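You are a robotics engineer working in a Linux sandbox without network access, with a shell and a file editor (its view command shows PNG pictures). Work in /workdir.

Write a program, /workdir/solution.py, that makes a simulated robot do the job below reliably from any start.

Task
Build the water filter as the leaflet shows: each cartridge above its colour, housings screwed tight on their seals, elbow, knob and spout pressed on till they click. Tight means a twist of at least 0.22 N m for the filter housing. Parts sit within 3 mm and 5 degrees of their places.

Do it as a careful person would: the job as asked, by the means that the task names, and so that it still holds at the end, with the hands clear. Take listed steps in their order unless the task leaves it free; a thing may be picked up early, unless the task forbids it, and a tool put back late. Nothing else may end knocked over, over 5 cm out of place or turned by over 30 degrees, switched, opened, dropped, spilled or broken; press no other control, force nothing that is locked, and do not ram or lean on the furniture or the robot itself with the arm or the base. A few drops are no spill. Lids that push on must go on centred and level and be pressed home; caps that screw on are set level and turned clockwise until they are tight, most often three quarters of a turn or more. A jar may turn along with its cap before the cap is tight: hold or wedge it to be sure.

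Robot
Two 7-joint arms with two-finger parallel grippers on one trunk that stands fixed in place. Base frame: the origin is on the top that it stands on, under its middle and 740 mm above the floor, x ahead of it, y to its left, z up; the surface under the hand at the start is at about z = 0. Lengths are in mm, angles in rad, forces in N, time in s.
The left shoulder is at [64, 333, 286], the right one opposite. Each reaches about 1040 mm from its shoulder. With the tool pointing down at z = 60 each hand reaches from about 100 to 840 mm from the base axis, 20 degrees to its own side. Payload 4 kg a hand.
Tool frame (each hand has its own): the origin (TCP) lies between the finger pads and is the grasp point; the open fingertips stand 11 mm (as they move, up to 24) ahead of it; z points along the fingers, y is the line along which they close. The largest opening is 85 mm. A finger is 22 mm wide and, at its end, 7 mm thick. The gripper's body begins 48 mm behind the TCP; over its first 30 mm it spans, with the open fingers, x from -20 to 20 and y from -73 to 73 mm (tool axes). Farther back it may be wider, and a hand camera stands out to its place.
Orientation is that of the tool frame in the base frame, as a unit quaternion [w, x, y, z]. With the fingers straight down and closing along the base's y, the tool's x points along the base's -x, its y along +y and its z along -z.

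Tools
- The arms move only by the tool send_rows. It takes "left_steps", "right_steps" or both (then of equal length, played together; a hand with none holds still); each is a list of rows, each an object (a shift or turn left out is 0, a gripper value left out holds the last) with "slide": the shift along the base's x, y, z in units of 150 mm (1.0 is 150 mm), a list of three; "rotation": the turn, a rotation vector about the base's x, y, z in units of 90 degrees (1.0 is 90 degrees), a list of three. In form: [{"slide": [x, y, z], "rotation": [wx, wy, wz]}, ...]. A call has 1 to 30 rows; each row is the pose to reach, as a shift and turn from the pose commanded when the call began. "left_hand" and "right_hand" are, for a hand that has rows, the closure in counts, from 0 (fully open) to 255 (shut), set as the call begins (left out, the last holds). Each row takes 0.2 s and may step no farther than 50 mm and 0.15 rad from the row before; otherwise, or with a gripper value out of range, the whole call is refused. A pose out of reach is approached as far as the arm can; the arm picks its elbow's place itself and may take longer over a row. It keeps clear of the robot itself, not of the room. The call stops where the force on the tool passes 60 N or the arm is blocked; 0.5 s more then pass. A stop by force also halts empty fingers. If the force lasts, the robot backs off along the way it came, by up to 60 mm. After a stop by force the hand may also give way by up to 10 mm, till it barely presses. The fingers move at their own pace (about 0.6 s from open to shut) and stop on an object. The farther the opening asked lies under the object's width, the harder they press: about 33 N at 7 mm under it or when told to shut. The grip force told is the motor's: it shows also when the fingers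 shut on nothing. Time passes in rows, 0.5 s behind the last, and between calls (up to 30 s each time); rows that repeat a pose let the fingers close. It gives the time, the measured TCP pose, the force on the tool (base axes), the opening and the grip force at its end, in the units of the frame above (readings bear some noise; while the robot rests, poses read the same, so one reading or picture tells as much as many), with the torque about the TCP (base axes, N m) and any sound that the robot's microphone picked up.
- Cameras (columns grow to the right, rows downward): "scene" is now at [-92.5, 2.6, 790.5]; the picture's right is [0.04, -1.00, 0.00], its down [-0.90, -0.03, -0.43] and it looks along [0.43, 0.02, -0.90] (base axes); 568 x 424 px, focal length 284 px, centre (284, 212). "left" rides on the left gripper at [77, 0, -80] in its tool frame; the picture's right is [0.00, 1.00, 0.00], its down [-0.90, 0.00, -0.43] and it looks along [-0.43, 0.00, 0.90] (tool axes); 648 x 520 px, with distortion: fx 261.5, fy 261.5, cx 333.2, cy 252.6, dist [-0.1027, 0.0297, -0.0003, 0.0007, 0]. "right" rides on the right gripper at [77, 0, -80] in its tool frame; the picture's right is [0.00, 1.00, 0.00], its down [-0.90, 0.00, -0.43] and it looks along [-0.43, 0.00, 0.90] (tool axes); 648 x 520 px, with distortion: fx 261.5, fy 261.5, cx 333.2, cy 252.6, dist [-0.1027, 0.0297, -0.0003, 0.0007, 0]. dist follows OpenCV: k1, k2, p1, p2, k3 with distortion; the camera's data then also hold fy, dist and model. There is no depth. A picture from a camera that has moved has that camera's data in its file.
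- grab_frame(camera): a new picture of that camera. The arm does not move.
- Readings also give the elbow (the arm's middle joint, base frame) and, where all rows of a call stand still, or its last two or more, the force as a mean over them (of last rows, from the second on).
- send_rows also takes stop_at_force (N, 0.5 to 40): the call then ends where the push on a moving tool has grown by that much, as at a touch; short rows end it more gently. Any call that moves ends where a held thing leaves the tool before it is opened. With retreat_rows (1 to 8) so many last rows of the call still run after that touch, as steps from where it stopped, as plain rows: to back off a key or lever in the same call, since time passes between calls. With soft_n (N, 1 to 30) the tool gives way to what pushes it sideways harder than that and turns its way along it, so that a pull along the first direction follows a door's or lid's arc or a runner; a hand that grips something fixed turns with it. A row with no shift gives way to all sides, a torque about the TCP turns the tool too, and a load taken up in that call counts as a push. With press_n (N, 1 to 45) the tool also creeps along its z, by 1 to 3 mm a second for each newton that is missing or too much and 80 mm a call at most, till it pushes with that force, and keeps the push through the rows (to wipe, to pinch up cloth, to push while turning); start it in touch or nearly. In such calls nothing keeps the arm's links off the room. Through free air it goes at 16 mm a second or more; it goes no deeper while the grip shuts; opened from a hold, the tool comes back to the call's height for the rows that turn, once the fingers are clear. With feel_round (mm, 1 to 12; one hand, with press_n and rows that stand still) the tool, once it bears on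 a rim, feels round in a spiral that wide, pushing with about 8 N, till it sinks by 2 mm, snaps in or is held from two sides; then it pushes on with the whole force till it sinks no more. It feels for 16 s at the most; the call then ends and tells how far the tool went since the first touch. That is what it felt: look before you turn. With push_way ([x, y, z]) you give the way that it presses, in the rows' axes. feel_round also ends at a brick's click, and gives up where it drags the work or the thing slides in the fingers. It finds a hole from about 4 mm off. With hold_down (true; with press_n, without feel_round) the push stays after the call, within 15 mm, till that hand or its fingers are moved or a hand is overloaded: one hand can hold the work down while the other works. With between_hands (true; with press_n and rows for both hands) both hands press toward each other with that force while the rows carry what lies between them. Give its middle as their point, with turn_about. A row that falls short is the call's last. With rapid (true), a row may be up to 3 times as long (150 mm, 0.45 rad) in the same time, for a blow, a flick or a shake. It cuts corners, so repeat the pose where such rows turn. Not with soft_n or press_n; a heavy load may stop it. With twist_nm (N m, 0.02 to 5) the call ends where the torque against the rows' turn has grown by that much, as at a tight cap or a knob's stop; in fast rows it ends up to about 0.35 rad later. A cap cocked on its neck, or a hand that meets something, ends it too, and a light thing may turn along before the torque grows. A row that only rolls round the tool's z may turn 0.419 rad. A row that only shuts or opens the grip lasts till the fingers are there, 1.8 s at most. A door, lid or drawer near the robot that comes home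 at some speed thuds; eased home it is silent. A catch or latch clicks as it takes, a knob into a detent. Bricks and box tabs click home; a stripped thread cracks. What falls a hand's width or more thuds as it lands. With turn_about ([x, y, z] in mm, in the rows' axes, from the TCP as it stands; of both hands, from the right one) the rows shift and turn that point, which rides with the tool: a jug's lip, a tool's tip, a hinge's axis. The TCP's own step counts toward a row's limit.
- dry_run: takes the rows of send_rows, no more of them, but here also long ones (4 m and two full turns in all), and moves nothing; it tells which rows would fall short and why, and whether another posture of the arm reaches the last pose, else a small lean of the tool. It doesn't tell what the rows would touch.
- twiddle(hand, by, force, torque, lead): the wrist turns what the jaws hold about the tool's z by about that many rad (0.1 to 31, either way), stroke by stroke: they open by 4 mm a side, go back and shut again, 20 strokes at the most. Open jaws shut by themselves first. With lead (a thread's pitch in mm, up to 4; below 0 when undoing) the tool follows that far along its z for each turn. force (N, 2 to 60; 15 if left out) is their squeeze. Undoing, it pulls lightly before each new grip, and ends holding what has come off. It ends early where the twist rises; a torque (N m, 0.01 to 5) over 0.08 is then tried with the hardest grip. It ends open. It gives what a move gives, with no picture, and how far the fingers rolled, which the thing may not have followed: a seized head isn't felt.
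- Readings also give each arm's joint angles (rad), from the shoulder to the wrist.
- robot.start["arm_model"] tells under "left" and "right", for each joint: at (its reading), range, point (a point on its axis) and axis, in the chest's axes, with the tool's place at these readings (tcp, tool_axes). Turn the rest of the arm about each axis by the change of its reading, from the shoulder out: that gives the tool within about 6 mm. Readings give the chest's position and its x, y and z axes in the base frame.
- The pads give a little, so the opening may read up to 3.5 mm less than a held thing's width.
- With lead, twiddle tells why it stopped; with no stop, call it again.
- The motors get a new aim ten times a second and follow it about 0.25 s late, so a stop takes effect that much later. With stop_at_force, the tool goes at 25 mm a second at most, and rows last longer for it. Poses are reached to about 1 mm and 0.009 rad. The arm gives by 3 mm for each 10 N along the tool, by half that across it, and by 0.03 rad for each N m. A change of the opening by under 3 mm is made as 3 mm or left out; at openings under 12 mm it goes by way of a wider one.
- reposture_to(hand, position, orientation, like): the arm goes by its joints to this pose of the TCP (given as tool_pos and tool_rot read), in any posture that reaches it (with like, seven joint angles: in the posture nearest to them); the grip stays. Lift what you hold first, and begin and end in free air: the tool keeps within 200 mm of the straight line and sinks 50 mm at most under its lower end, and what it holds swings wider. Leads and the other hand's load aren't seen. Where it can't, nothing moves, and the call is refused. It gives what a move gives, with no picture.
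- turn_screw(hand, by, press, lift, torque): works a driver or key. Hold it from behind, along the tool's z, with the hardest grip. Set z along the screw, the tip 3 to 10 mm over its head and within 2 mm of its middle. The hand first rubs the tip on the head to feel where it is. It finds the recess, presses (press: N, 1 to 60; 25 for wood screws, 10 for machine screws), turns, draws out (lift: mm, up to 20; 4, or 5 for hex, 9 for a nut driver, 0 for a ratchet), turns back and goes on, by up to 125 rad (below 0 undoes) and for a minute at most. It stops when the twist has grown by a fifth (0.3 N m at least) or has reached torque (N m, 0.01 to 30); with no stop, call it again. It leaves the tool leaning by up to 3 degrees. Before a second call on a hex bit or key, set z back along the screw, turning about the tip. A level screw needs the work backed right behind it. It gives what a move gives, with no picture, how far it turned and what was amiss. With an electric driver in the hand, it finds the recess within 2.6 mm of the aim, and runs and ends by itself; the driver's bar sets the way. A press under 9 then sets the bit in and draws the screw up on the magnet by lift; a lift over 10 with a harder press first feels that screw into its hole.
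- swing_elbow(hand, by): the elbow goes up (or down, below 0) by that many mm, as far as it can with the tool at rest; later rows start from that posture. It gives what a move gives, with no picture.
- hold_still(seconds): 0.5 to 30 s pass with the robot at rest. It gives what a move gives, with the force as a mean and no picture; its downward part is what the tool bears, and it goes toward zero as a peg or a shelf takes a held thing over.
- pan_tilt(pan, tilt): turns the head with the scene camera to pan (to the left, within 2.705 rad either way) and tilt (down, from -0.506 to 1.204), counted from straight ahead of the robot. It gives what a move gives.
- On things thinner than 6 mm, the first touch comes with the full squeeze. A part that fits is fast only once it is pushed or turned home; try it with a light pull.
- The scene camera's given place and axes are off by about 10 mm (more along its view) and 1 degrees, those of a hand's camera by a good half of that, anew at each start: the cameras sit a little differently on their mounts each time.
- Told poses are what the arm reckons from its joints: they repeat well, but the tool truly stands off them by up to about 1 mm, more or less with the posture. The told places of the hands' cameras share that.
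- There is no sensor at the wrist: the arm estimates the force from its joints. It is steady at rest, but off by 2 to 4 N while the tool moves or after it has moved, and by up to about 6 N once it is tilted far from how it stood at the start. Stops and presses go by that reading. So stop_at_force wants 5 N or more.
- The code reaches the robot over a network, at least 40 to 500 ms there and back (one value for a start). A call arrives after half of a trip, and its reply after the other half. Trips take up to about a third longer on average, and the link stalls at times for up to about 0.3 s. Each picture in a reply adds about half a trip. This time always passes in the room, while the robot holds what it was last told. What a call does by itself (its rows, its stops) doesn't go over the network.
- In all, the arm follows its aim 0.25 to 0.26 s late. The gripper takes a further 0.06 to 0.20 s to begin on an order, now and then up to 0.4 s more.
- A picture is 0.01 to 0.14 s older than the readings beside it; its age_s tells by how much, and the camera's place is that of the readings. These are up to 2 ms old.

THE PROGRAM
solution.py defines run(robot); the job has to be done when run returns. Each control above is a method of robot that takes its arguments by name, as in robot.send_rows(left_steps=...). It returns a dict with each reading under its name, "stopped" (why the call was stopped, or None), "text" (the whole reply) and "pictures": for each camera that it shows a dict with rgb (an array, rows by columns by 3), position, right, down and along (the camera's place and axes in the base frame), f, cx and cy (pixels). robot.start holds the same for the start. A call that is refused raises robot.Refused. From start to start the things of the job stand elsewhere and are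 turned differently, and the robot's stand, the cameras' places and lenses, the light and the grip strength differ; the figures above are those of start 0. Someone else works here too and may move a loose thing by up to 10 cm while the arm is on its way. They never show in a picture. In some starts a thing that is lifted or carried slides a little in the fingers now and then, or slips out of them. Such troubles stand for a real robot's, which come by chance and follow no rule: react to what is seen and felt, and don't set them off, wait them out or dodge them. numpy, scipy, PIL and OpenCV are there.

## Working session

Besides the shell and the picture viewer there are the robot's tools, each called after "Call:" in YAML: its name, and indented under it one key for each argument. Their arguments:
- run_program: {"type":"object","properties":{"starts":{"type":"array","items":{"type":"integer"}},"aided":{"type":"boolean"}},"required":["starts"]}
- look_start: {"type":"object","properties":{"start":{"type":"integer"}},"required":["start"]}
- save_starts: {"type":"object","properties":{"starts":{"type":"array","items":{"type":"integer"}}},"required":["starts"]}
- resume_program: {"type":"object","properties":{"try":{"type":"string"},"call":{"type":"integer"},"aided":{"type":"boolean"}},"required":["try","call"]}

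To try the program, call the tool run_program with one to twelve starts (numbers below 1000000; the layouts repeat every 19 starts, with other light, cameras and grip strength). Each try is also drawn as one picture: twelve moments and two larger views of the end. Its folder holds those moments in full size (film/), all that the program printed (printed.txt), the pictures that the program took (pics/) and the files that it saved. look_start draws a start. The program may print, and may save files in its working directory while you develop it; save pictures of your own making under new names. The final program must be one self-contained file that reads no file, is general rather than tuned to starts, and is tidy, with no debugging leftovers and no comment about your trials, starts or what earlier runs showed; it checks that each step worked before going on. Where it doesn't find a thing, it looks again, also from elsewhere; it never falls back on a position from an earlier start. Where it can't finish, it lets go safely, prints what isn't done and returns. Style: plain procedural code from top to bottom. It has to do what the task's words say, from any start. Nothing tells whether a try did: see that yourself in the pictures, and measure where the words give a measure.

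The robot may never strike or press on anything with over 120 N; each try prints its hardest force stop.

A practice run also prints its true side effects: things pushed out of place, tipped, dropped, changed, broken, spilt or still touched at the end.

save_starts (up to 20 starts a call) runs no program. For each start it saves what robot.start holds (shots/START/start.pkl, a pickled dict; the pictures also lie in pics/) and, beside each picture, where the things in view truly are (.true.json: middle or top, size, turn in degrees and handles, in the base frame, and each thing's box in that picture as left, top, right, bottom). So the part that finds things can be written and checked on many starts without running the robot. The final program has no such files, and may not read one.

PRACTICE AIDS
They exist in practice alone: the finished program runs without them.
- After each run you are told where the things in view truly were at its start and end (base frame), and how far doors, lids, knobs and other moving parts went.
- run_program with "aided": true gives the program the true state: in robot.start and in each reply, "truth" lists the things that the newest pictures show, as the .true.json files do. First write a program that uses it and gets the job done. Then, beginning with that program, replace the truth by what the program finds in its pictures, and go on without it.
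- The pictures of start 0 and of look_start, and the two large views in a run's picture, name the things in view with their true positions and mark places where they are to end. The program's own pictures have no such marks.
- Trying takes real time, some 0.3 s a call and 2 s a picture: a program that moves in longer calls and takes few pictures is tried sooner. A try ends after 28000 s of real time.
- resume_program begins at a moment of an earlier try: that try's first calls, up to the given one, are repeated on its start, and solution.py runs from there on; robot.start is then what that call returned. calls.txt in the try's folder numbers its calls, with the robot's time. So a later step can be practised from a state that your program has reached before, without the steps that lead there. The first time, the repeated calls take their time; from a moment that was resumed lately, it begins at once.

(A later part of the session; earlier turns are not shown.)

```bash
cd /workdir/dev; cat src/34_find.py src/36_survey.py
```

```text
# ---------------------------------------------------------------- finding things

PAINTS = ("bluish", "blue", "red", "orange", "white", "black", "grey")
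LEVELS = np.array([3, 8, 13, 19, 28, 44, 60, 77])  # heights at which the views are laid over each other
CELL = 2.0
LYING = {"cartridge": (40, 16.5, 0, 0), "housing": (46, 26.3, 1.7, 0), "knob": (11.5, 13.2, 0, 0),
         "elbow": (21, 8.6, 0, 0), "spout": (60, 10.1, 4, 2.3)}  # the middle, its height, the pitch and the roll


def lying(kind, side=1):
    """How a part lies on the table, with its middle over the origin and its top end towards x."""
    middle, height, pitch, roll = LYING[kind]
    return shift(z=height) @ turn("y", 90 + pitch) @ turn("z", (90 - roll) * side) @ shift(z=-middle)


def resting_poses(kind):
    """The ways in which a thing may rest, each with the turns about the vertical that look different."""
    all_round = range(0, 360, 10)
    if kind in ("base", "board"):
        return [(np.eye(4), range(-45, 46, 3))]
    if kind == "seal":
        return [(shift(z=z), [0]) for z in (0, RAIL_TOP)]
    if kind in ("elbow", "spout"):
        return [(lying(kind, side), range(0, 360, 6)) for side in (1, -1)]
    return [(np.eye(4), [0]), (lying(kind), all_round)]


def paint_maps(view):
    """For each pixel, how surely it shows something other than the mat, and how well it matches each paint."""
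    light, red, blue = np.moveaxis(view.colour, 2, 0)
    solid = np.maximum(ramp(np.hypot(red, blue), 0.05, 0.13), ramp(-light, 0.9, 1.2))
    bluish, deep = ramp(blue - red, 0.15, 0.28), ramp(blue - red, 0.42, 0.65)
    warm, pink = ramp(red - blue, 0.3, 0.45), ramp(blue, -0.12, -0.03) * ramp(red, 0.35, 0.45)
    grey = ramp(red + blue, 0.08, 0.2) * (1 - bluish) * (1 - warm)
    return np.dstack([solid, ramp(blue - red, 0.1, 0.22), deep, warm * pink, warm * (1 - pink), grey * ramp(light, -0.45, -0.2),
                      grey * ramp(-light, 0.3, 0.6), grey * ramp(light, -0.8, -0.5)])


def unexplained(view, parts):
    """A mask of the pixels that show none of these parts."""
    mask = np.ones(view.rgb.shape[:2], np.uint8)
    for part in parts:
        for piece in SHAPES[part.kind]:
            local = place(inverse(eye(view)) @ part.pose, piece.points)
            if local[:, 2].min() > 20:
                cv2.fillConvexPoly(mask, cv2.convexHull(np.rint(pixels(view, local)).astype(np.int32)), 0)
    return cv2.erode(mask, np.ones((3, 3)))


def lay_over(views, low, high, cell, levels, known=()):
    """Adds up the views' paint maps, without the known parts, on level grids; the nearer views count more.

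    Gives the sums and the weights.
    """
    x, y = np.meshgrid(np.arange(low[0], high[0], cell), np.arange(low[1], high[1], cell), indexing="ij")
    sums = np.zeros((len(levels), *x.shape, 1 + len(PAINTS)), np.float32)
    weights = np.zeros(sums.shape[:-1], np.float32)
    for view in views:
        maps, mask = paint_maps(view), unexplained(view, known)
        for k, z in enumerate(levels):
            points = np.dstack([x, y, np.full(x.shape, z)]).astype(np.float32)
            spots, seen = sight(view, points)
            seen &= sample(mask, spots) > 0
            weight = seen * np.minimum(400 ** 2 / np.square(points - eye(view)[:3, 3].astype(np.float32)).sum(-1), 1.5)
            sums[k] += sample(maps, spots) * weight[..., None]
            weights[k] += weight
    return sums, weights


def parts_found():
    return [thing for thing in S.things if thing.kind in TAKES and thing.pose is not None]


def paint_slices(views, low, high):
    """For each level, cell and paint, how well the views agree that something of that paint is there."""
    sums, weights = lay_over(views, low, high, CELL, LEVELS, parts_found())
    means = sums / (weights[..., None] + 0.01)
    paints = ramp(means[..., :1], 0.45, 0.9) * ramp(means[..., 1:], 0.1, 0.7)
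    dull = (means[0, ..., 0] > 0.6) & (means[0, ..., 1 + PAINTS.index("orange")] < 0.5)
    wide = cv2.morphologyEx(cv2.medianBlur(dull.astype(np.uint8), 7), cv2.MORPH_OPEN, np.ones((71, 71), np.uint8))  # leaflets, walls
    return SimpleNamespace(low=np.array(low), paints=paints, free=np.array([wide == 0] * len(LEVELS)))


def claim(slices, thing):
    """Marks the cells that a thing fills, so that no other thing is sought there."""
    k, i, j = np.nonzero(slices.free & (slices.paints.max(-1) > 0.05))
    points = np.c_[slices.low + CELL * np.c_[i, j], LEVELS[k]]
    gap = np.full(len(points), FAR)
    gap_to_pieces(SHAPES[thing.kind], thing.pose, points, np.zeros(len(points)), gap)
    slices.free[k, i, j] = gap > 1.5


def stencils(thing, rest):
    """For each paint of a thing, some points (x, y, level) inside what has that paint, the deepest first, and round it."""
    corners = place(rest, points_of(thing.kind))
    x, y = (np.arange(low - 12, high + 12, 1.5) for low, high in zip(corners.min(0)[:2], corners.max(0)[:2]))
    cells = np.stack(np.meshgrid(x, y, np.flatnonzero(LEVELS < corners[:, 2].max() + 4)), -1).reshape(-1, 3)
    levels = cells[:, 2].astype(int)
    points = np.c_[cells[:, :2], LEVELS[levels]]
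    depths = np.array([depth_field(piece, rest, points) for piece in SHAPES[thing.kind]])
    if thing.kind == "spout":  # chrome mirrors the mat, but for a streak along its top
        depths = np.array([depth_field(piece, shift(z=2) @ rest, points) + 0.5 for piece in SHAPES[thing.kind]])
        depths[1] += 5 * (depths[1] < 0.5)
    found = []
    for paint in thing.paints:
        depth = depths[np.resize(thing.paints, len(depths)) == paint].min(0)
        areas = np.bincount(levels, depth < 0.5)
        useful = areas[levels] >= 0.3 * areas.max()
        inside, around = (S.dice.permutation(np.flatnonzero(useful & test))[:100]
                          for test in (depth < 0.5, (depths.min(0) > 4) & (depth < 12)))
        found.append((paint, cells[inside[np.argsort(depth[inside])]], cells[around]))
    return found


def guesses(slices, thing):
    """The resting poses at which a thing best matches the slices, with their scores."""
    _, rows, columns = slices.free.shape
    strides = [columns, 1, rows * columns]
    images = {paint: np.array([slices.paints[..., PAINTS.index(paint)]] * 2) for paint in thing.paints}
    for image in images.values():
        image[0] *= slices.free
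    found = []
    for rest, turns in resting_poses(thing.kind):
        parts = stencils(thing, rest)
        paint, (anchor, *_), _ = parts[-1]
        seeds = np.argwhere(images[paint][0, None, int(anchor[2])] > 0.3)
        starts = S.dice.permutation(seeds)[:2500, [1, 2, 0]]
        poses = [turn("z", angle) @ shift(*-anchor[:2]) for angle in turns]
        scores = np.zeros((len(poses), len(starts)))
        for score, pose in zip(scores, poses):
            for paint, *stencil in parts:
                for image, points, weight in zip(images[paint], stencil, (1, -0.8)):
                    steps = np.rint(place(pose, points) / [CELL, CELL, 1]).astype(int) @ strides
                    score += image.take((starts @ strides)[:, None] + steps, mode="clip").mean(1) * weight / len(parts)
        for _ in range(min(3, len(starts))):
            a, b = np.unravel_index(np.argmax(scores), scores.shape)
            found.append((scores[a, b], shift(*(slices.low + CELL * starts[b, :2])) @ poses[a] @ rest))
            scores[:, np.linalg.norm(starts - starts[b], axis=1) < 25 / CELL] = -1
    return sorted(found, key=lambda pair: -pair[0])


@cache
def probes_of(kind):
    """Places on a part's outline. Each is a point on a piece's axis, that axis, the piece's radius, the direction in
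    a picture as an angle from the axis, and the piece's number."""
    probes = []
    for number, piece in enumerate(SHAPES[kind]):
        (radius, half), (axis, middle) = piece.half, piece.pose[:3, 2:].T
        count = int(half / 6) + 1
        probes += [[*middle + z * axis, *axis, radius, angle, number]
                   for z in (np.arange(count) + 0.5) * 2 * half / count - half for angle in (90, 270)]
        for end in () if piece.link else (1, -1):
            if min(depth_field(other, np.eye(4), middle + end * (half + 2) * axis) for other in SHAPES[kind]) > 0:
                probes += [[*middle + end * half * axis, *end * axis, radius, angle, number] for angle in (-45, 0, 45)]
    return np.split(np.array(probes, np.float32), [3, 6, 7, 8], 1)


def paint_images(views, thing):
    """For each view: the maps of a thing's paints, then three colours, and last a mask of what may show the thing."""
    paints = [1 + PAINTS.index(paint) for paint in thing.paints]
    return {view: np.dstack([paint_maps(view)[..., paints], view.rgb.astype(np.float32) @ CONTRAST.T,
                             unexplained(view, parts_found()) * (cv2.resize(shade(view), view.rgb.shape[1::-1]) > 250)])
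            for view in views}


def outline_scores(views, images, thing, poses, blur):
    """For each of many poses: how well a thing has its paint just inside its outline, and something else just outside.
    Poses that float, or reach into other things, score less."""
    centres, axes, radii, angles, numbers = probes_of(thing.kind)
    probe, paint = np.arange(len(radii)), numbers[:, 0].astype(int) % len(thing.paints)
    total, weight = 0, 0.5
    for view in views:
        seen_from = (inverse(eye(view)) @ poses).astype(np.float32)
        local, axis = place(seen_from, centres), axes @ np.swapaxes(seen_from[:, :3, :3], 1, 2)
        side = unit(np.cross(local, axis))
        way = np.cos(np.radians(angles)) * np.cross(side, unit(local)) + np.sin(np.radians(angles)) * side
        reach = radii * np.sqrt(np.maximum(1 - (way * axis).sum(-1, keepdims=True) ** 2, 0))
        inner, outer = (sample(images[view], pixels(view, local + way * (reach + step)), cv2.BORDER_CONSTANT)
                        for step in (-np.minimum(blur, radii), blur))
        edge = np.maximum(1 - outer[:, probe, paint], 0.3 * ramp(np.linalg.norm((inner - outer)[..., -4:-1], axis=-1), 5, 25))
        total += (inner[..., -1] * inner[:, probe, paint] * (0.15 + 0.85 * edge)).mean(1)
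        weight += inner[..., -1].mean(1)
    gap = room_gap(place(poses, centres[::2]), radii[::2, 0], thing, fences=False)
    return total / weight - 0.02 * np.maximum(gap - 3, 0) - 0.02 * np.clip(-gap - radii.max() - 1, 0, 10)


def random_poses(views, images, thing, low, high, count=24000):
    """Poses that put some bit of a thing where the views agree on its paint, not far above the table or other things."""
    points = S.dice.uniform((*low, 0), (*high, 110), (min(int(np.prod(np.subtract(high, low)) / 200), 2000), 1000, 3))
    points, paint, clear, weight = points.astype(np.float32), 0, 0, 0.5
    for view in views:
        image = images[view]
        marks = np.dstack([image[..., :-4].max(-1), unexplained(view, [S.base]), np.ones(image.shape[:2], np.float32)])
        marks = sample(marks * image[..., -1:], sight(view, points)[0], cv2.BORDER_CONSTANT)
        paint, clear, weight = paint + marks[..., 0], clear + marks[..., 0] * marks[..., 1], weight + marks[..., 2]
    points, odds = points[paint > 0.55 * weight], 0.003 + (clear / weight)[paint > 0.55 * weight] ** 2
    gap = room_gap(points[:, None], 0, thing, fences=False)
    points, odds = (v[(gap > 0) & (gap < 35)] for v in (points, odds))
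    if not len(points):
        return np.zeros((0, 4, 4))
    cells = np.unique(points // 25, axis=0, return_inverse=True)[1]
    odds /= np.maximum(np.bincount(cells)[cells], 20)
    angles, poses = S.dice.uniform(0, 360, (count, 3)), np.tile(np.eye(4), (count, 1, 1))
    angles[::2, 1] = S.dice.normal(0 if thing.kind == "seal" else 90, 15, count // 2)
    poses[:, :3, :3] = Rotation.from_euler("ZYZ", angles, degrees=True).as_matrix()
    bits = S.dice.choice(probes_of(thing.kind)[0], count)
    poses[:, :3, 3] = S.dice.choice(points, count, p=odds / odds.sum()) - place(poses, bits[:, None])[:, 0]
    return poses


def fallen_guesses(views, images, thing, low, high, brood=600):
    """A few poses at which a thing may lie or lean in any way at all. They are bred from random ones."""
    centres, _, radii, *_ = probes_of(thing.kind)
    size, poses = np.linalg.norm(centres.std(0)) + radii.max() / 2, random_poses(views, images, thing, low, high)
    for blur, count in ((5, 800), (4.5, 300), (3.5, 100), (2.5, 40), (2, 4)) if len(poses) else ():
        scores = np.concatenate([outline_scores(views, images, thing, poses[k:k + 3000], blur) for k in range(0, len(poses), 3000)])
        for _ in range(10):
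            sorts = np.c_[place(poses, centres.mean(0)[None])[:, 0] // 25, np.rint(poses[:, :3, 2]),
                          np.rint(poses[:, :3, 0]) * (thing.kind not in ROUND)]
            order = np.argsort(-scores)
            keep = order[np.sort(np.unique(sorts[order], axis=0, return_index=True)[1])[:count]]  # the best of each sort
            scale, about = blur * S.dice.uniform(0.3, 1.2, (brood, 1)) ** 2, S.dice.choice(centres, brood)
            steps = np.tile(np.eye(4), (brood, 1, 1))
            steps[:, :3, :3] = Rotation.from_rotvec(S.dice.normal(0, (1, 1, 2), (brood, 3)) * scale / size).as_matrix()
            steps[:, :3, 3] = S.dice.normal(0, 0.7, (brood, 3)) * scale + about - place(steps, about[:, None])[:, 0]
            young = poses[keep[(S.dice.random(brood) ** 2 * len(keep)).astype(int)]] @ steps
            poses, scores = np.vstack([poses[keep], young]), np.r_[scores[keep], outline_scores(views, images, thing, young, blur)]
    return poses[:4]


def turned_over(kind, pose):
    return pose @ shift(z=points_of(kind)[:, 2].max()) @ turn("x", 180)


def rests_near(kind, pose):
    """The resting poses that differ little from this one."""
    found = []
    for rest, _ in resting_poses(kind):
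        rest = turn("z", heading(pose[:3, 2]) - heading(rest[:3, 2])) @ rest
        rest = shift(*(middle_of(kind, pose) - middle_of(kind, rest))[:2]) @ rest
        if angle_between(rest[:3, 2], pose[:3, 2]) < 12 and apart(kind, rest, pose) < 4 and (kind in ROUND or rest[:3, 0] @ pose[:3, 0] > 0.9):
            found.append(rest)
    return found


def best_views(views, point, count):
    """The nearest views that see this point."""
    seeing = [view for view in views if sight(view, point[None])[1][0]]
    return sorted(seeing, key=lambda view: np.linalg.norm(eye(view)[:3, 3] - point))[:count]


def play_of(thing, pose, slack):
    """How freely a resting thing may be fitted: it slides and turns, and a lying one may also rest askew."""
    if thing.fallen:
        return [slack, slack, 0.7, 2, 2, 4 * slack]
    askew = abs(pose[2, 2]) < 0.7 and thing.kind in ("elbow", "spout")
    return [slack, slack, 0.3, *[1.5] * 2, 4 * slack] if askew else [slack, slack, 0.01, 0.01, 0.01, 4 * slack]


def settle(thing, pose):
    """Takes note of a thing's pose; what sits on the base goes along with it."""
    thing.pose = pose
    for part in S.things:
        if part.seat is not None:
            part.pose = S.base.pose @ part.seat


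def confirm(thing, views, slack=3, least=0.45):
    """Fits a thing where it is thought to rest, and tells whether the views show it there."""
    play, slid = play_of(thing, thing.pose, slack), best_slide(views, thing, thing.pose, 3 + 3 * slack, 3 + 3 * slack)
    pose, share = fit(views, thing, thing.pose, play, (8, 6, 4, 3, 2, 2))
    if apart(thing.kind, slid, pose) > 1.2:
        other, more = fit(views, thing, slid, play, (4, 3, 2, 2))
        farther = apart(thing.kind, other, thing.pose) - apart(thing.kind, pose, thing.pose)
        pose, share = (other, more) if more > share + 0.04 + 0.012 * farther else (pose, share)
    note("confirm", thing, pose, share)  #dev
    if share > least:
        settle(thing, pose)
    return share > least


def match(thing, views, images, pose, fallen):
    """Fits a guess to the nearest views. In its merit, resting flat counts a little."""
    thing.fallen, near = False, best_views(views, middle_of(thing.kind, pose), 5)
    pose, share = fit(near, thing, pose, [4, 4, 4, 15, 15, 15] if fallen else play_of(thing, pose, 4))
    if thing.kind in ("seal", "cartridge") and pose[2, 2] < 0:
        pose = turned_over(thing.kind, pose)
    score = outline_scores(near, images, thing, pose[None], 2.5)[0]
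    note(f"  guess {score:.2f} {fallen}", thing, pose, share)  #dev
    return SimpleNamespace(merit=(score + share + 0.08 * (not fallen)) * (share > 0.45), pose=pose, share=share, fallen=fallen)


def best_match(thing, views, slices, region):
    """The best match for a thing. It is first sought resting flat, and if that leaves doubt, in any pose."""
    images, options = paint_images(views, thing), guesses(slices, thing)
    found = [match(thing, views, images, pose, False) for score, pose in options[:6] if score > max(0.3, options[0][0] - 0.2)]
    best = max(found, key=lambda one: one.merit, default=None)
    if best and best.merit > 1.15:
        if match(thing, views, images, best.pose, True).merit < best.merit - 0.03:
            return best
        spot = middle_of(thing.kind, best.pose)
        views, region = best_views(views, spot, 5), (spot[:2] - 80, spot[:2] + 80)
    for pose in fallen_guesses(views, images, thing, *region):
        found.append(match(thing, views, images, pose, True))
        found += [match(thing, views, images, rest, False) for rest in rests_near(thing.kind, found[-1].pose)]
    return max(found, key=lambda one: one.merit, default=None)


def identify(things, views, low, high):
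    """Looks for missing things in a part of the table, and sets the poses of those that are there."""
    slices = paint_slices(views, low, high)
    for thing in S.things:
        if thing.pose is not None:
            claim(slices, thing)
    for thing in things:
        best = best_match(thing, views, slices, (low, high))
        if best and best.merit > 1.05:
            thing.pose, thing.fallen = best.pose, best.fallen
            note(f"taken {best.merit:.2f} {best.fallen}", thing, best.pose, best.share)  #dev
            claim(slices, thing)


def missing():
    return [thing for thing in S.things if thing.pose is None and thing not in S.held.values()]


def seems_gone(thing, view):
    """Whether the view shows bare mat where the thing should be."""
    spots, seen = sight(view, place(thing.pose, balls_of(thing.kind)[:, :3]))
    near = np.linalg.norm(thing.pose[:3, 3] - eye(view)[:3, 3]) < 400
    return near and seen.mean() > 0.6 and sample(paint_maps(view)[..., 0], spots[None, seen]).mean() < 0.3


# ---------------------------------------------------------------- looking round

LEAN = 25.0  # how far the leaflets lean back
EVERYWHERE = (-100, -800), (900, 900)


def fence_in(wall, ahead):
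    """Until the table has been seen from near: keeps the arms off the walls, high over the table, and short of
    the leaflets, which stand behind a base that is this far ahead."""
    S.wall = wall
    S.furniture = [block((ahead + 380, -900, 0), (1200, 900, 1200)), block((-100, -900, 0), (900, 900, 140)),
                   block((0, -900, 0), (400, 900, 330), shift(ahead + 80) @ turn("y", LEAN))]


def mat_edge(views):
    """How far the mat reaches to the left, where the wall stands."""
    sums, weights = lay_over(views, (100, 0), (600, 1000), 4, [0])
    mat = ndimage.binary_opening(sums[0, ..., 0] < 0.3 * weights[0], np.ones((9, 9)))
    return 4.0 * np.flatnonzero(mat.any(0)).max(initial=100)


def map_clutter(views, cell=6.0):
    """Maps the room taken by everything but the known things, as distances from it."""
    levels = np.arange(3, 200, 18.0)
    sums, weights = lay_over(views, *EVERYWHERE, cell, levels)
    solid = (sums[..., 0] >= 0.6 * weights) & (weights - sums[..., 0] < 1)
    edge = mat_edge(views)
    solid[:, :, int((edge - EVERYWHERE[0][1]) / cell) - 2:] = False
    k, i, j = np.nonzero(solid)
    gap, points = np.full(len(k), FAR), np.c_[EVERYWHERE[0] + cell * np.c_[i, j], levels[k]]
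    for thing in S.things:
        if thing.pose is not None:
            gap_to_pieces(SHAPES[thing.kind], thing.pose, points, np.zeros(len(k)), gap)
    solid[k, i, j] = gap > np.where(k == 0, 14, 0)
    heights = (levels[0] + 18 * (np.cumprod(solid, 0).sum(0) - 0.5)) * ndimage.binary_opening(solid[0], np.ones((2, 2)))
    tall = (heights > 70) & (heights < levels[-1])
    heights = np.maximum(heights, ndimage.maximum_filter(np.minimum(1.5 * heights * tall, 200) * (weights[0] > 0.5), 5))

    slope = np.tan(np.radians(LEAN))
    sheets = ndimage.maximum_filter1d(solid & (weights > 0), 2, axis=1, origin=-1)
    sheets[:, :int((S.base_place[0] - EVERYWHERE[0][0]) / cell)] = False
    sheets = np.all([ndimage.shift(sheet, (-round(z * slope / cell), 0), order=0, cval=1) for sheet, z in zip(sheets, levels)], 0)
    behind = np.maximum.accumulate(ndimage.binary_opening(sheets, np.ones((1, 8))), 0)
    behind = ndimage.minimum_filter1d(ndimage.maximum_filter1d(behind, 15, axis=1), 13, axis=1)
    heights = np.where(ndimage.maximum_filter(behind, (7, 5)), np.minimum(heights, 8), heights)
    heights = np.where(behind, (np.cumsum(behind, 0) - 0.5) * cell / slope, heights)

    field = ndimage.distance_transform_edt((np.arange(75) + 0.5) * cell > heights[..., None], cell) - cell / 2
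    S.clutter = SimpleNamespace(origin=np.r_[EVERYWHERE[0], cell / 2], cell=cell, field=field.astype(np.float32))
    S.dev_heights = heights  #dev
    S.wall, S.furniture = edge + 18, S.furniture[:1]


def camera_over(point, distance, lean, angle):
    """The tool pose that puts the hand's camera at that distance from a point, back along the fingers' line."""
    return shift(*point) @ turn("z", angle) @ turn("y", 180 - lean) @ shift(-MOUNT[0, 3], 0, -MOUNT[2, 3] - distance)


def look_from(hands, poses, costs):
    """A list with the view from the best of the tool poses, by the first hand that gets there; else an empty one."""
    for hand in hands:
        try:
            if not S.held[hand] and go_to_one_of(hand, poses, costs):
                return [look(hand)]
        except Setback as why:
            print("Could not get a view:", why)
    return []


def look_down(hands, x, y, height, facing=None):
    ways = [(lean, angle) for lean in (0, 20) for angle in range(0, 360, 30)]
    costs = [0.1 * lean + (0 if facing is None else 2 - 2 * np.cos(np.radians(angle - facing)) + 2 * abs(np.sin(np.radians(angle))))
             for lean, angle in ways]
    return look_from(hands, [camera_over((x, y, 0), height, *way) for way in ways], costs)


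def look_aslant(hands, frame, distance, sides, leans):
    """A list with a view of a frame's origin from its -x side. Earlier sides and leans are preferred."""
    ways = list(product(enumerate(sides), enumerate(leans), range(0, 360, 90)))
    poses = [frame @ turn("z", side) @ turn("y", -lean) @ camera_over((0, 0, 0), distance, 0, angle)
             for (_, side), (_, lean), angle in ways]
    return look_from(hands, poses, [0.8 * i + 2 * j + angle % 180 / 45 for (i, _), (j, _), angle in ways])


def hands_for(y):
    """The hands in the order in which they are asked to look at something."""
    return HANDS if y > 0.5 * S.base_place[1] else HANDS[::-1]


def scan_table(offset=0):
    """Views of all the places where parts may lie."""
    x, y = S.base_place
    views = []
    for hands, lanes in ((HANDS[::-1], [-330, -110]), (HANDS, [110, 300])):
        for ahead, facing in ((130 - offset, 0), ((200 + x) / 2 - offset, 180), (x + 70, 0)):
            for lane in lanes:
                views += look_down(hands, ahead, y + lane - offset, 390, facing)
            lanes.reverse()
    return views


def table_limits():
    return (-80, S.base_place[1] - 520), (S.base_place[0] + 300, S.wall)


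def find_base_from_head():
    """Raises the arms out of the way, and finds roughly where the base stands."""
    reach = max(forward("left", joints_of("left"))[1][0, :, 1].max() + 60, tool_pose("left")[1, 3] + 85)
    fence_in(max(reach, 455), 280)
    for hand in HANDS:
        park(hand)
    views = []
    for pans in ((0.55, -0.1), (0.9, 0.25, -0.5)):
        for pan in pans:
            call("pan_tilt", pan=pan, tilt=1.15)
            views.append(look("scene"))
        found = guesses(paint_slices(views, (0, -400), (700, 800)), S.base)
        note(f"head {found[0][0]:.2f} {found[1][0]:.2f} {mat_edge(views)}", S.base, found[0][1], 0)  #dev
        if found and found[0][0] > 0.55:
            S.base_place = found[0][1][:2, 3]
            fence_in(mat_edge(views), S.base_place[0])
            return
    raise Setback("the filter base is not in view")


def survey():
    """Learns how the hand cameras sit, where all things are and what else stands about."""
    views = []
    for offset in (0, 55, 110):
        views += scan_table(offset)
        if S.base.pose is None or S.board.pose is None:
            for hand in {view.camera for view in views}:
                find_fingers([view for view in views if view.camera == hand])
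            calibrate(views, [], (5, 3, 2))
            for thing in (S.base, S.board):
                thing.pose = next((pose for score, pose in guesses(paint_slices(views, *table_limits()), thing) if score > 0.6), None)
            if S.base.pose is None or S.board.pose is None:
                continue
            for along, reaches in ((60, (5, 4, 3)), (6, (3, 2, 2))):
                for thing in (S.base, S.board):
                    thing.pose = best_slide(best_views(views, thing.pose[:3, 3], 4), thing, thing.pose, 6, along)
                calibrate(views, [S.base, S.board], reaches)
        identify(missing(), views, *table_limits())
        if not missing():
            break
    if S.base.pose is None or S.board.pose is None:
        raise Setback("the filter base or the seal board was not found")
    map_clutter(views)
    for thing in S.things:  #dev
        note("found", thing, thing.pose, 0)  #dev
    note(f"mounts {S.mounts} wall {S.wall}")  #dev


def look_round(x, y):
    """Views of a place on the table, from above and aslant from three sides."""
    views = look_down(hands_for(y), x, y, 330)
    for side in (0, 120, 240):
        views += look_aslant(hands_for(y), shift(x, y, 20) @ turn("z", side), 290, (0, 25, -25), (30, 22, 14))
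    return views


def relocate(thing):
    """Finds the base or the board again after it has shifted, and tells whether that worked."""
    views = look_round(*thing.pose[:2, 3])
    starts = [thing.pose] + [pose for score, pose in guesses(paint_slices(views, *table_limits()), thing) if score > 0.5]
    fits = [fit(views, thing, best_slide(views, thing, pose, 8, 40), play_of(thing, pose, 3)) for pose in starts]
    pose, share = best_of(fits)
    note("relocate", thing, pose, share)  #dev
    if share > 0.45:
        settle(thing, pose)
    return share > 0.45


def check_loose_things(views):
    for thing in S.things:
        if thing.pose is not None and thing.seat is None:
            near = best_views(views, middle_of(thing.kind, thing.pose), 3)
            if len(near) > 1 and not confirm(thing, near) and any(seems_gone(thing, view) for view in near):
                lose(thing)


def likely_places(thing):
    """Where a lost thing is sought: at its last place, then wherever the whole table shows something like it."""
    if thing.last_seen is not None:
        yield thing.last_seen
    views = scan_table(S.dice.uniform(0, 100))
    check_loose_things(views)
    places = []
    for pose in fallen_guesses(views, paint_images(views, thing), thing, *table_limits()):
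        spot = middle_of(thing.kind, pose)[:2]
        if all(np.linalg.norm(spot - other) > 100 for other in places):
            places.append(spot)
    yield from places


def search(thing):
    """Finds a lost thing again, and any others that are missing and lie near it."""
    for spot in likely_places(thing):
        views = look_round(*spot)
        check_loose_things(views)
        identify(missing(), views, spot - 200, spot + 200)
        if thing.pose is not None:
            note("refound", thing, thing.pose, thing.fallen)  #dev
            return
    raise Setback(f"the {thing.name} was not found")


def lose(thing):
    thing.pose, thing.seat, thing.last_seen = None, None, middle_of(thing.kind, thing.pose)[:2]


def read_bars():
    """The colours of the bars on the base's front, for each neck."""
    across, up = np.meshgrid(np.arange(-20, 21, 2.0), (9, 10, 11))
    points = np.array([place(S.base.pose, np.c_[np.full(up.size, -44.3), y + across.ravel(), up.ravel()]) for y in NECKS])
    for y, distance in ((0, 280), (40, 220), (-40, 220), (0, 330)):
        for view in look_aslant(HANDS, S.base.pose @ shift(-45, y, 15), distance, (0, 30, -30, 55, -55), (40, 30, 22)):
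            spots, seen = sight(view, points)
            seen &= ~covered(view, points.reshape(-1, 3), np.zeros(seen.size), "base", S.base.pose, S.base).reshape(seen.shape)
            light, red, blue = np.median(sample(view.colour, spots), 1).T
            warmth, orange = red - blue, int(np.argmax(red - blue))
            black, white = sorted(set(range(3)) - {orange}, key=lambda k: light[k])
            note(f"bars {light} {warmth} {seen.mean(1)}")  #dev
            if seen.mean(1).min() > 0.7 and warmth[orange] > warmth[white] + 0.15 and light[white] > light[black] + 0.25:
                return [{white: "white", black: "black", orange: "orange"}[k] for k in range(3)]
    raise Setback("the colour bars could not be read")
```

```bash
cd /workdir/dev; cat src/40_plan.py
```

```text
# ---------------------------------------------------------------- choosing grips

RISE = {"seal": 35, "cartridge": 40, "housing": 105, "knob": 35, "elbow": 35, "spout": 35}  # start of the way down
STEEPEST = {"seal": 0, "cartridge": 55, "housing": 0, "knob": 45, "elbow": 45, "spout": 75}  # tilt of the last grip
# Ways to take a part: the frame of the pinch, the width there, how far the pinch lies behind the fingertips, how far
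# a slanting hand is set aside, the fingers' tilts from the frame's z, the hand's turns round that axis, and a cost.
ALL_ROUND, FINELY, ACROSS, ASKEW = range(0, 360, 30), range(0, 360, 15), (90, 270), (75, 90, 105, 255, 270, 285)
TAKES = {
    "seal": [(shift(0, 22.5, 2.5) @ turn("x", -lean), 5, bite, 0, (0,), ALL_ROUND, cost)
             for lean, bite, cost in ((0, 2.2, 0), (20, 3, 0), (30, 3.2, 1.5))],
    "cartridge": [(shift(z=68), 33, 14, 0, (0, 20), ALL_ROUND, 0), (shift(z=60), 33, 12, 0, (40, 55, 70, 90), FINELY, 0),
                  (shift(z=40), 33, 12, 0, (90, 110, 130), FINELY, 1)],
    "housing": [(shift(z=76), 49, 13, 0, (0,), ALL_ROUND, 0), (shift(z=62), 49, 13, 0, (35, 45, 60, 75), FINELY, 0),
                (shift(z=48), 49, 13, 0, (90, 105, 120, 135), FINELY, 0)],
    "knob": [(shift(z=14), 26, 8, 0, (0, 20), ALL_ROUND, 0), (shift(z=13), 26, 7, 3, (32, 45, 60), ALL_ROUND, 0.5),
             (shift(z=12), 26, 8, 3, (90, 115, 135), ALL_ROUND, 1)],
    "elbow": [(shift(8.75, 0, 32.5), 34.5, 12, 0, (0, 15), ACROSS, 0), (shift(z=30), 17, 10, 0, (0,), (0, 180), 0.5),
              (shift(8.75, 0, 32.5), 34.5, 8, 8.5, (30, 45, 65, 90, 115, 135), ACROSS, 0.3),
              (shift(z=20.6) @ turn("y", 90), 41.3, 8, 6, (50, 70, 90, 110, 130), ACROSS, 1.5)],
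    "spout": [(shift(z=28), 23, 9, 5.5, (45, 60, 75, 90, 105, 120, 135), ASKEW, 0),
              (shift(z=30), 23, 8, 0, (50, 70), (0, 30, 60, 120, 150, 210, 240, 300, 330), 1),
              *[(shift(x, 0, z), 9, 7, 4, (70, 90, 110), ASKEW, 8 + x / 20) for x, z in ((0, 59), (0, 85), (52, 95))]],
}


def back(tools, distance):
    return tools @ shift(z=-distance)


def lowest(tools, balls):
    return (place(tools, balls[:, :3])[..., 2] - balls[:, 3]).min(-1)


@cache
def grips_of(kind):
    """For each way to take a part, its grips. Those of one family differ only by a turn round the part's axis."""
    lists = []
    for frame, width, bite, aside, tilts, turns, cost in TAKES[kind]:
        grips, bulk = [], hand_balls(width + 9)
        bulk = bulk[bulk[:, 2] < -15]
        for tilt, flip, a in product(tilts, (0, 180), turns):
            pinch = turn("z", a) @ frame if kind in ROUND else frame @ turn("z", a)
            tool = pinch @ turn("y", 180 - tilt) @ shift(aside * np.cos(np.radians(tilt)), 0, bite - tip_reach(width)) @ turn("z", flip)
            centres = np.array([place(back(tool, distance), bulk[:, :3]) for distance in (0, 15, 30)])
            gap = min((depth_field(piece, np.eye(4), centres) - bulk[:, 3]).min() for piece in SHAPES[kind])
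            if gap > 1 and (tilt or not flip or kind == "seal"):
                grips.append(SimpleNamespace(tool=tool, width=width, bite=bite, tilt=tilt, cost=cost + tilt / 45,
                                             family=(len(lists), tilt, flip, a * (kind not in ROUND))))
        lists.append(grips)
    return lists


def odd_grips(kind, pose):
    """Like grips_of, for a part that is hemmed in at this pose: pinches of any piece of it, anywhere and at any slant."""
    pinches = [(frame_along(place(pose @ piece.pose, z * UP[None])[0], (pose @ piece.pose)[:3, 2]), 2 * piece.half[0])
               for piece in SHAPES[kind] if piece.half[1] > 3.5
               for z in np.arange(-(piece.half[1] // 9), piece.half[1] // 9 + 1) * 7]
    angles = np.array(list(product(FINELY, range(0, 181, 15), (0, 180))))
    turns = np.tile(np.eye(4), (len(angles), 1, 1))
    turns[:, :3, :3] = Rotation.from_euler("ZYZ", angles, degrees=True).as_matrix()
    ways = [(frame @ turns, width) for frame, width in pinches]
    if kind == "cartridge":  # end to end
        ways.append((pose @ shift(z=40) @ turn("x", 90) @ np.array([turn("y", a) for a in FINELY]), 80))
    lists = []
    for frames, width in ways:
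        frames, balls = frames[(frames[:, 2, 2] < -0.2) & (np.abs(frames[:, 2, 1]) < 0.55)], hand_balls(width + 3)
        tools = np.vstack([inverse(pose) @ frames @ shift(aside, 0, 7 - tip_reach(width)) for aside in (0, -7, 7)])
        centres = np.hstack([place(back(tools, distance), balls[:, :3]) for distance in (0, 15)])
        gaps = np.min([(depth_field(piece, np.eye(4), centres) - np.tile(balls[:, 3], 2)).min(1) for piece in SHAPES[kind]], 0)
        lists.append([SimpleNamespace(tool=tools[k], width=width, bite=7, tilt=180, family=(len(lists), k % 3),
                                      cost=2 * (k >= len(frames)) + 20 / width + 2 * (pose[2] @ tools[k, :, 2]) + 2)
                      for k in np.flatnonzero(gaps > 0)])
    return lists


def grip_gap(hand, thing, tools, width, opening, floor=1):
    """The least gap round the hand as it comes to these poses, or leaves them, with that opening."""
    if thing.kind == "seal":  # the fingertips may touch what it lies on
        tools = shift(z=3) @ tools
    wide = hand_balls(min(opening, OPEN))
    gap = np.where((lowest(tools, np.vstack([wide, finger_balls(width)])) > floor) & (tools[:, 2, 2] < 0.1), FAR, -1.0)
    for distance in (0, 20, 45):
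        alive = np.flatnonzero(gap > 0)
        if len(alive):
            centres = place(back(tools[alive], distance), wide[:, :3])
            gap[alive] = np.minimum.reduce([gap[alive], room_gap(centres, wide[:, 3], thing, table=False),
                                            trunk_gap(centres, wide[:, 3], BESIDE[hand])])
    return gap


def picks_of(thing, pose, steepest=180, lean=0.55, odd=False):
    """The ways, cheapest first, in which a hand can take a part that rests at this pose."""
    picks = {}
    for grips, hand in product(odd_grips(thing.kind, pose) if odd else grips_of(thing.kind), HANDS):
        grips = [grip for grip in grips if grip.tilt <= steepest and (pose[2] @ grip.tool[:, 2]) < 0.1
                 and abs(pose[2] @ grip.tool[:, 1]) < (lean if abs(pose[2, 2]) < 0.995 or thing.kind == "seal" else 0.2)]
        if not grips:
            continue
        tools, width = pose @ np.array([grip.tool for grip in grips]), grips[0].width
        floor = lowest(tools, np.vstack([finger_balls(min(width + 15, OPEN)), finger_balls(width)]))
        shy = np.clip((1.3 - floor) / np.maximum(-tools[:, 2, 2], 0.1), 0, max(grips[0].bite - 4, 0))  # of the table
        tools[:, :3, 3] -= shy[:, None] * tools[:, :3, 2]
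        costs, openings = np.full(len(grips), np.inf), np.zeros(len(grips))
        for spare, extra in ((13, 0),) if thing.kind == "seal" else ((24, 0), (15, 0.5), (9, 1.5), (6, 4))[odd:3 + odd]:
            gap = grip_gap(hand, thing, tools, width, width + spare)
            cost = np.where(gap > 1.5, extra + 0.3 * np.maximum(10 - gap, 0), np.inf)
            openings[cost < costs] = width + spare
            costs = np.minimum(costs, cost)
        costs += [grip.cost for grip in grips] + 4 * np.abs(tools[:, 2, 1]) + 0.1 * shy
        clear = np.argsort(costs)[:min(np.isfinite(costs).sum(), 30 if odd else len(costs))]
        for cost, index, joints in rank_ways(hand, [[back(t, 50), t, shift(z=50) @ t] for t in tools[clear]], costs[clear]):
            k = clear[index]
            picks.setdefault((hand, grips[k].family), SimpleNamespace(
                hand=hand, grip=grips[k], hold=back(grips[k].tool, shy[k]), opening=openings[k], joints=joints, cost=cost))
    return sorted(picks.values(), key=lambda pick: pick.cost)


def hooked(target, in_hand, tilt, beyond):
    """The tool's pose that holds a seal over a neck with its far side tilted down and set out beyond the neck,
    and with the inner fingertip just above the rim."""
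    hold = inverse(in_hand)
    pinch = turn("z", heading(hold[:3, 3])) @ shift(24)
    tool = target @ pinch @ shift(-beyond) @ turn("y", -tilt) @ inverse(pinch) @ hold
    tip = np.array([(x, y * np.sign(in_hand[1, 3]), tip_reach(7)) for x in (-11, 11) for y in (3.6, 10.6)])
    return shift(z=target[2, 3] - place(tool, tip)[:, 2].min()) @ tool


def choose_put(hand, thing, in_hand, width, targets, costs):
    """The best of these target poses for a part that the hand holds in this way."""
    tools = np.array(targets) @ inverse(in_hand)
    ends = np.array([hooked(target, in_hand, 7, 0) for target in targets]) if thing.kind == "seal" else tools
    gap = grip_gap(hand, thing, ends, width, width + 9, -1)
    clear = np.flatnonzero(gap > 1.5)
    ways = [[shift(z=RISE[thing.kind]) @ t, end, back(end, 50)] for t, end in zip(tools[clear], ends[clear])]
    for cost, index, joints in rank_ways(hand, ways, (costs + 0.3 * np.maximum(10 - gap, 0))[clear]):
        return SimpleNamespace(target=targets[clear[index]], joints=joints, cost=cost)
    return None


def choose_move(thing, picks, targets, costs):
    """The cheapest way for one hand to take a part with one of these picks to one of the targets."""
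    best = None
    for pick in picks:
        if best and pick.cost + min(costs) + 1 > best.cost:
            break
        put = choose_put(pick.hand, thing, inverse(pick.hold), pick.grip.width, targets, costs)
        if put and (not best or pick.cost + put.cost < best.cost):
            best = SimpleNamespace(pick=pick, targets=targets, costs=costs, cost=pick.cost + put.cost, last=False)
    return best


def turned_round(pose, step=30):
    return [pose @ turn("z", a) for a in range(0, 360, step)]


def free_spots(thing, count=3):
    """Places on the table, apart from each other, with room all round and in easy reach."""
    x, y = (v.ravel() for v in np.meshgrid(np.arange(130, 520, 15.0), S.base.pose[1, 3] + np.arange(-400, 360, 15.0)))
    room = np.full(len(x), np.inf)
    for z in (5, 40, 110):
        centres = np.c_[x, y, np.full(len(x), z)][:, None]
        gaps = [np.minimum(room_gap(centres, r, thing, table=False), trunk_gap(centres, r + 40)) for r in (0, FAR)]
        room = np.minimum(room, np.where(gaps[0] < FAR, gaps[0], FAR + gaps[1]))
    reach = np.array([np.hypot(x - 60, y - side) for side in (330, -330)])
    score = (room - 0.15 * np.maximum(reach - 620, 0).sum(0) - 0.2 * np.maximum(330 - reach, 0).sum(0)
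             - 0.02 * np.linalg.norm(np.c_[x, y] - S.base.pose[:2, 3], axis=1))
    score[room < 45] = -np.inf
    spots = []
    while len(spots) < count and np.isfinite(score.max()):
        best = np.argmax(score)
        spots.append(shift(x[best], y[best]))
        score[np.hypot(x - x[best], y - y[best]) < 110] = -np.inf
    return spots


def rests(thing, pose):
    """Where a part can be left between two grips: upright places, then ones where it lies on the same side as at
    this pose. Each is a list of like poses."""
    spots = free_spots(thing)
    if thing.kind == "seal":
        return [turned_round(shift(z=7) @ spot) for spot in spots], []
    if thing.kind in ROUND:
        upright = [turned_round(spot) for spot in spots]
    else:
        taken = [other.pose[:3, 3] for other in S.things if other.pose is not None and other is not thing]
        stands = [S.board.pose @ shift(0, y, STAND_TOP - STEM_LENGTH) for y in STANDS]
        upright = [[turned] for stand in stands for turned in turned_round(stand, 45)
                   if all(np.linalg.norm(stand[:3, 3] - point) > 15 for point in taken)]
    flat = [turned @ lying(thing.kind, 1 if pose[2, 1] * lying(thing.kind)[2, 1] > -0.5 else -1)
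            for spot in spots for turned in turned_round(spot, 45)]
    return upright, [turned_round(rest, 180 if thing.kind in ROUND else 360) for rest in flat]


def resting_places(thing, pose):
    """All poses at which a part may be left for a while, and their costs. As a last resort it is let down
    turned as it is at this pose, to settle as it will."""
    upright, flat = rests(thing, pose)
    as_it_is = shift(*-middle_of(thing.kind, pose)[:2], -place(pose, points_of(thing.kind))[:, 2].min()) @ pose
    spares = [[turned @ as_it_is for turned in turned_round(shift(z=z) @ spot, 45)] for z in (0, 9) for spot in free_spots(thing)]
    groups = (upright, 0 if thing.kind in ROUND else 8), (flat, 4), (spares[:len(spares) // 2], 20), (spares[len(spares) // 2:], 26)
    places = [(rest, cost) for group, cost in groups for poses in group for rest in poses]
    return [rest for rest, _ in places], np.array([cost for _, cost in places], float)


def plan_clearing(thing):
    """A move that takes a part from where it is to a free place, or None."""
    targets, costs = resting_places(thing, thing.pose)
    for odd in (False, True) if targets else ():
        move = choose_move(thing, picks_of(thing, thing.pose, odd=odd)[:12], targets, costs)
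        if move:
            return move
    return None


def gets_walled_in(thing):
    """Whether a part lies so near the base that it could not be gripped once the housings stand."""
    if (np.abs(place(inverse(S.base.pose), middle_of(thing.kind, thing.pose)[None])[0, :2]) > (160, 210)).any():
        return False
    furniture = S.furniture
    S.furniture = furniture + [turned([(27.2, DECK), (27.2, 131)], S.base.pose @ shift(y=y)) for y in NECKS]
    picks, S.furniture = picks_of(thing, thing.pose), furniture
    return len(picks) < 2


def plan_next_move(thing, goals):
    """The first move on the cheapest way to one of the goals, by way of up to three resting places; or None."""
    picks = picks_of(thing, thing.pose)
    targets, costs, steepest = goals, np.zeros(len(goals)), STEEPEST[thing.kind]
    best = choose_move(thing, [pick for pick in picks if pick.grip.tilt <= steepest], targets, costs)
    if best:
        best.last = True
    upright, flat = rests(thing, thing.pose)
    for level, places in enumerate((upright + flat * (thing.kind == "spout"), flat, upright + flat), 1):
        if not picks or best and best.cost < picks[0].cost + 8 * level:
            break
        onward = []
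        for poses in sorted(places, key=lambda poses: S.dice.random())[:24]:
            move = len(onward) < 6 and choose_move(thing, picks_of(thing, poses[0], steepest, 0.2)[:8], targets, costs)
            if move:
                onward.append((poses, move.cost + 5))
        if onward:
            targets = [pose for poses, _ in onward for pose in poses]
            costs, steepest = np.array([cost for poses, cost in onward for _ in poses]), 90
            move = choose_move(thing, picks, targets, costs)
            best = move if move and (not best or move.cost < best.cost) else best
    return best
```

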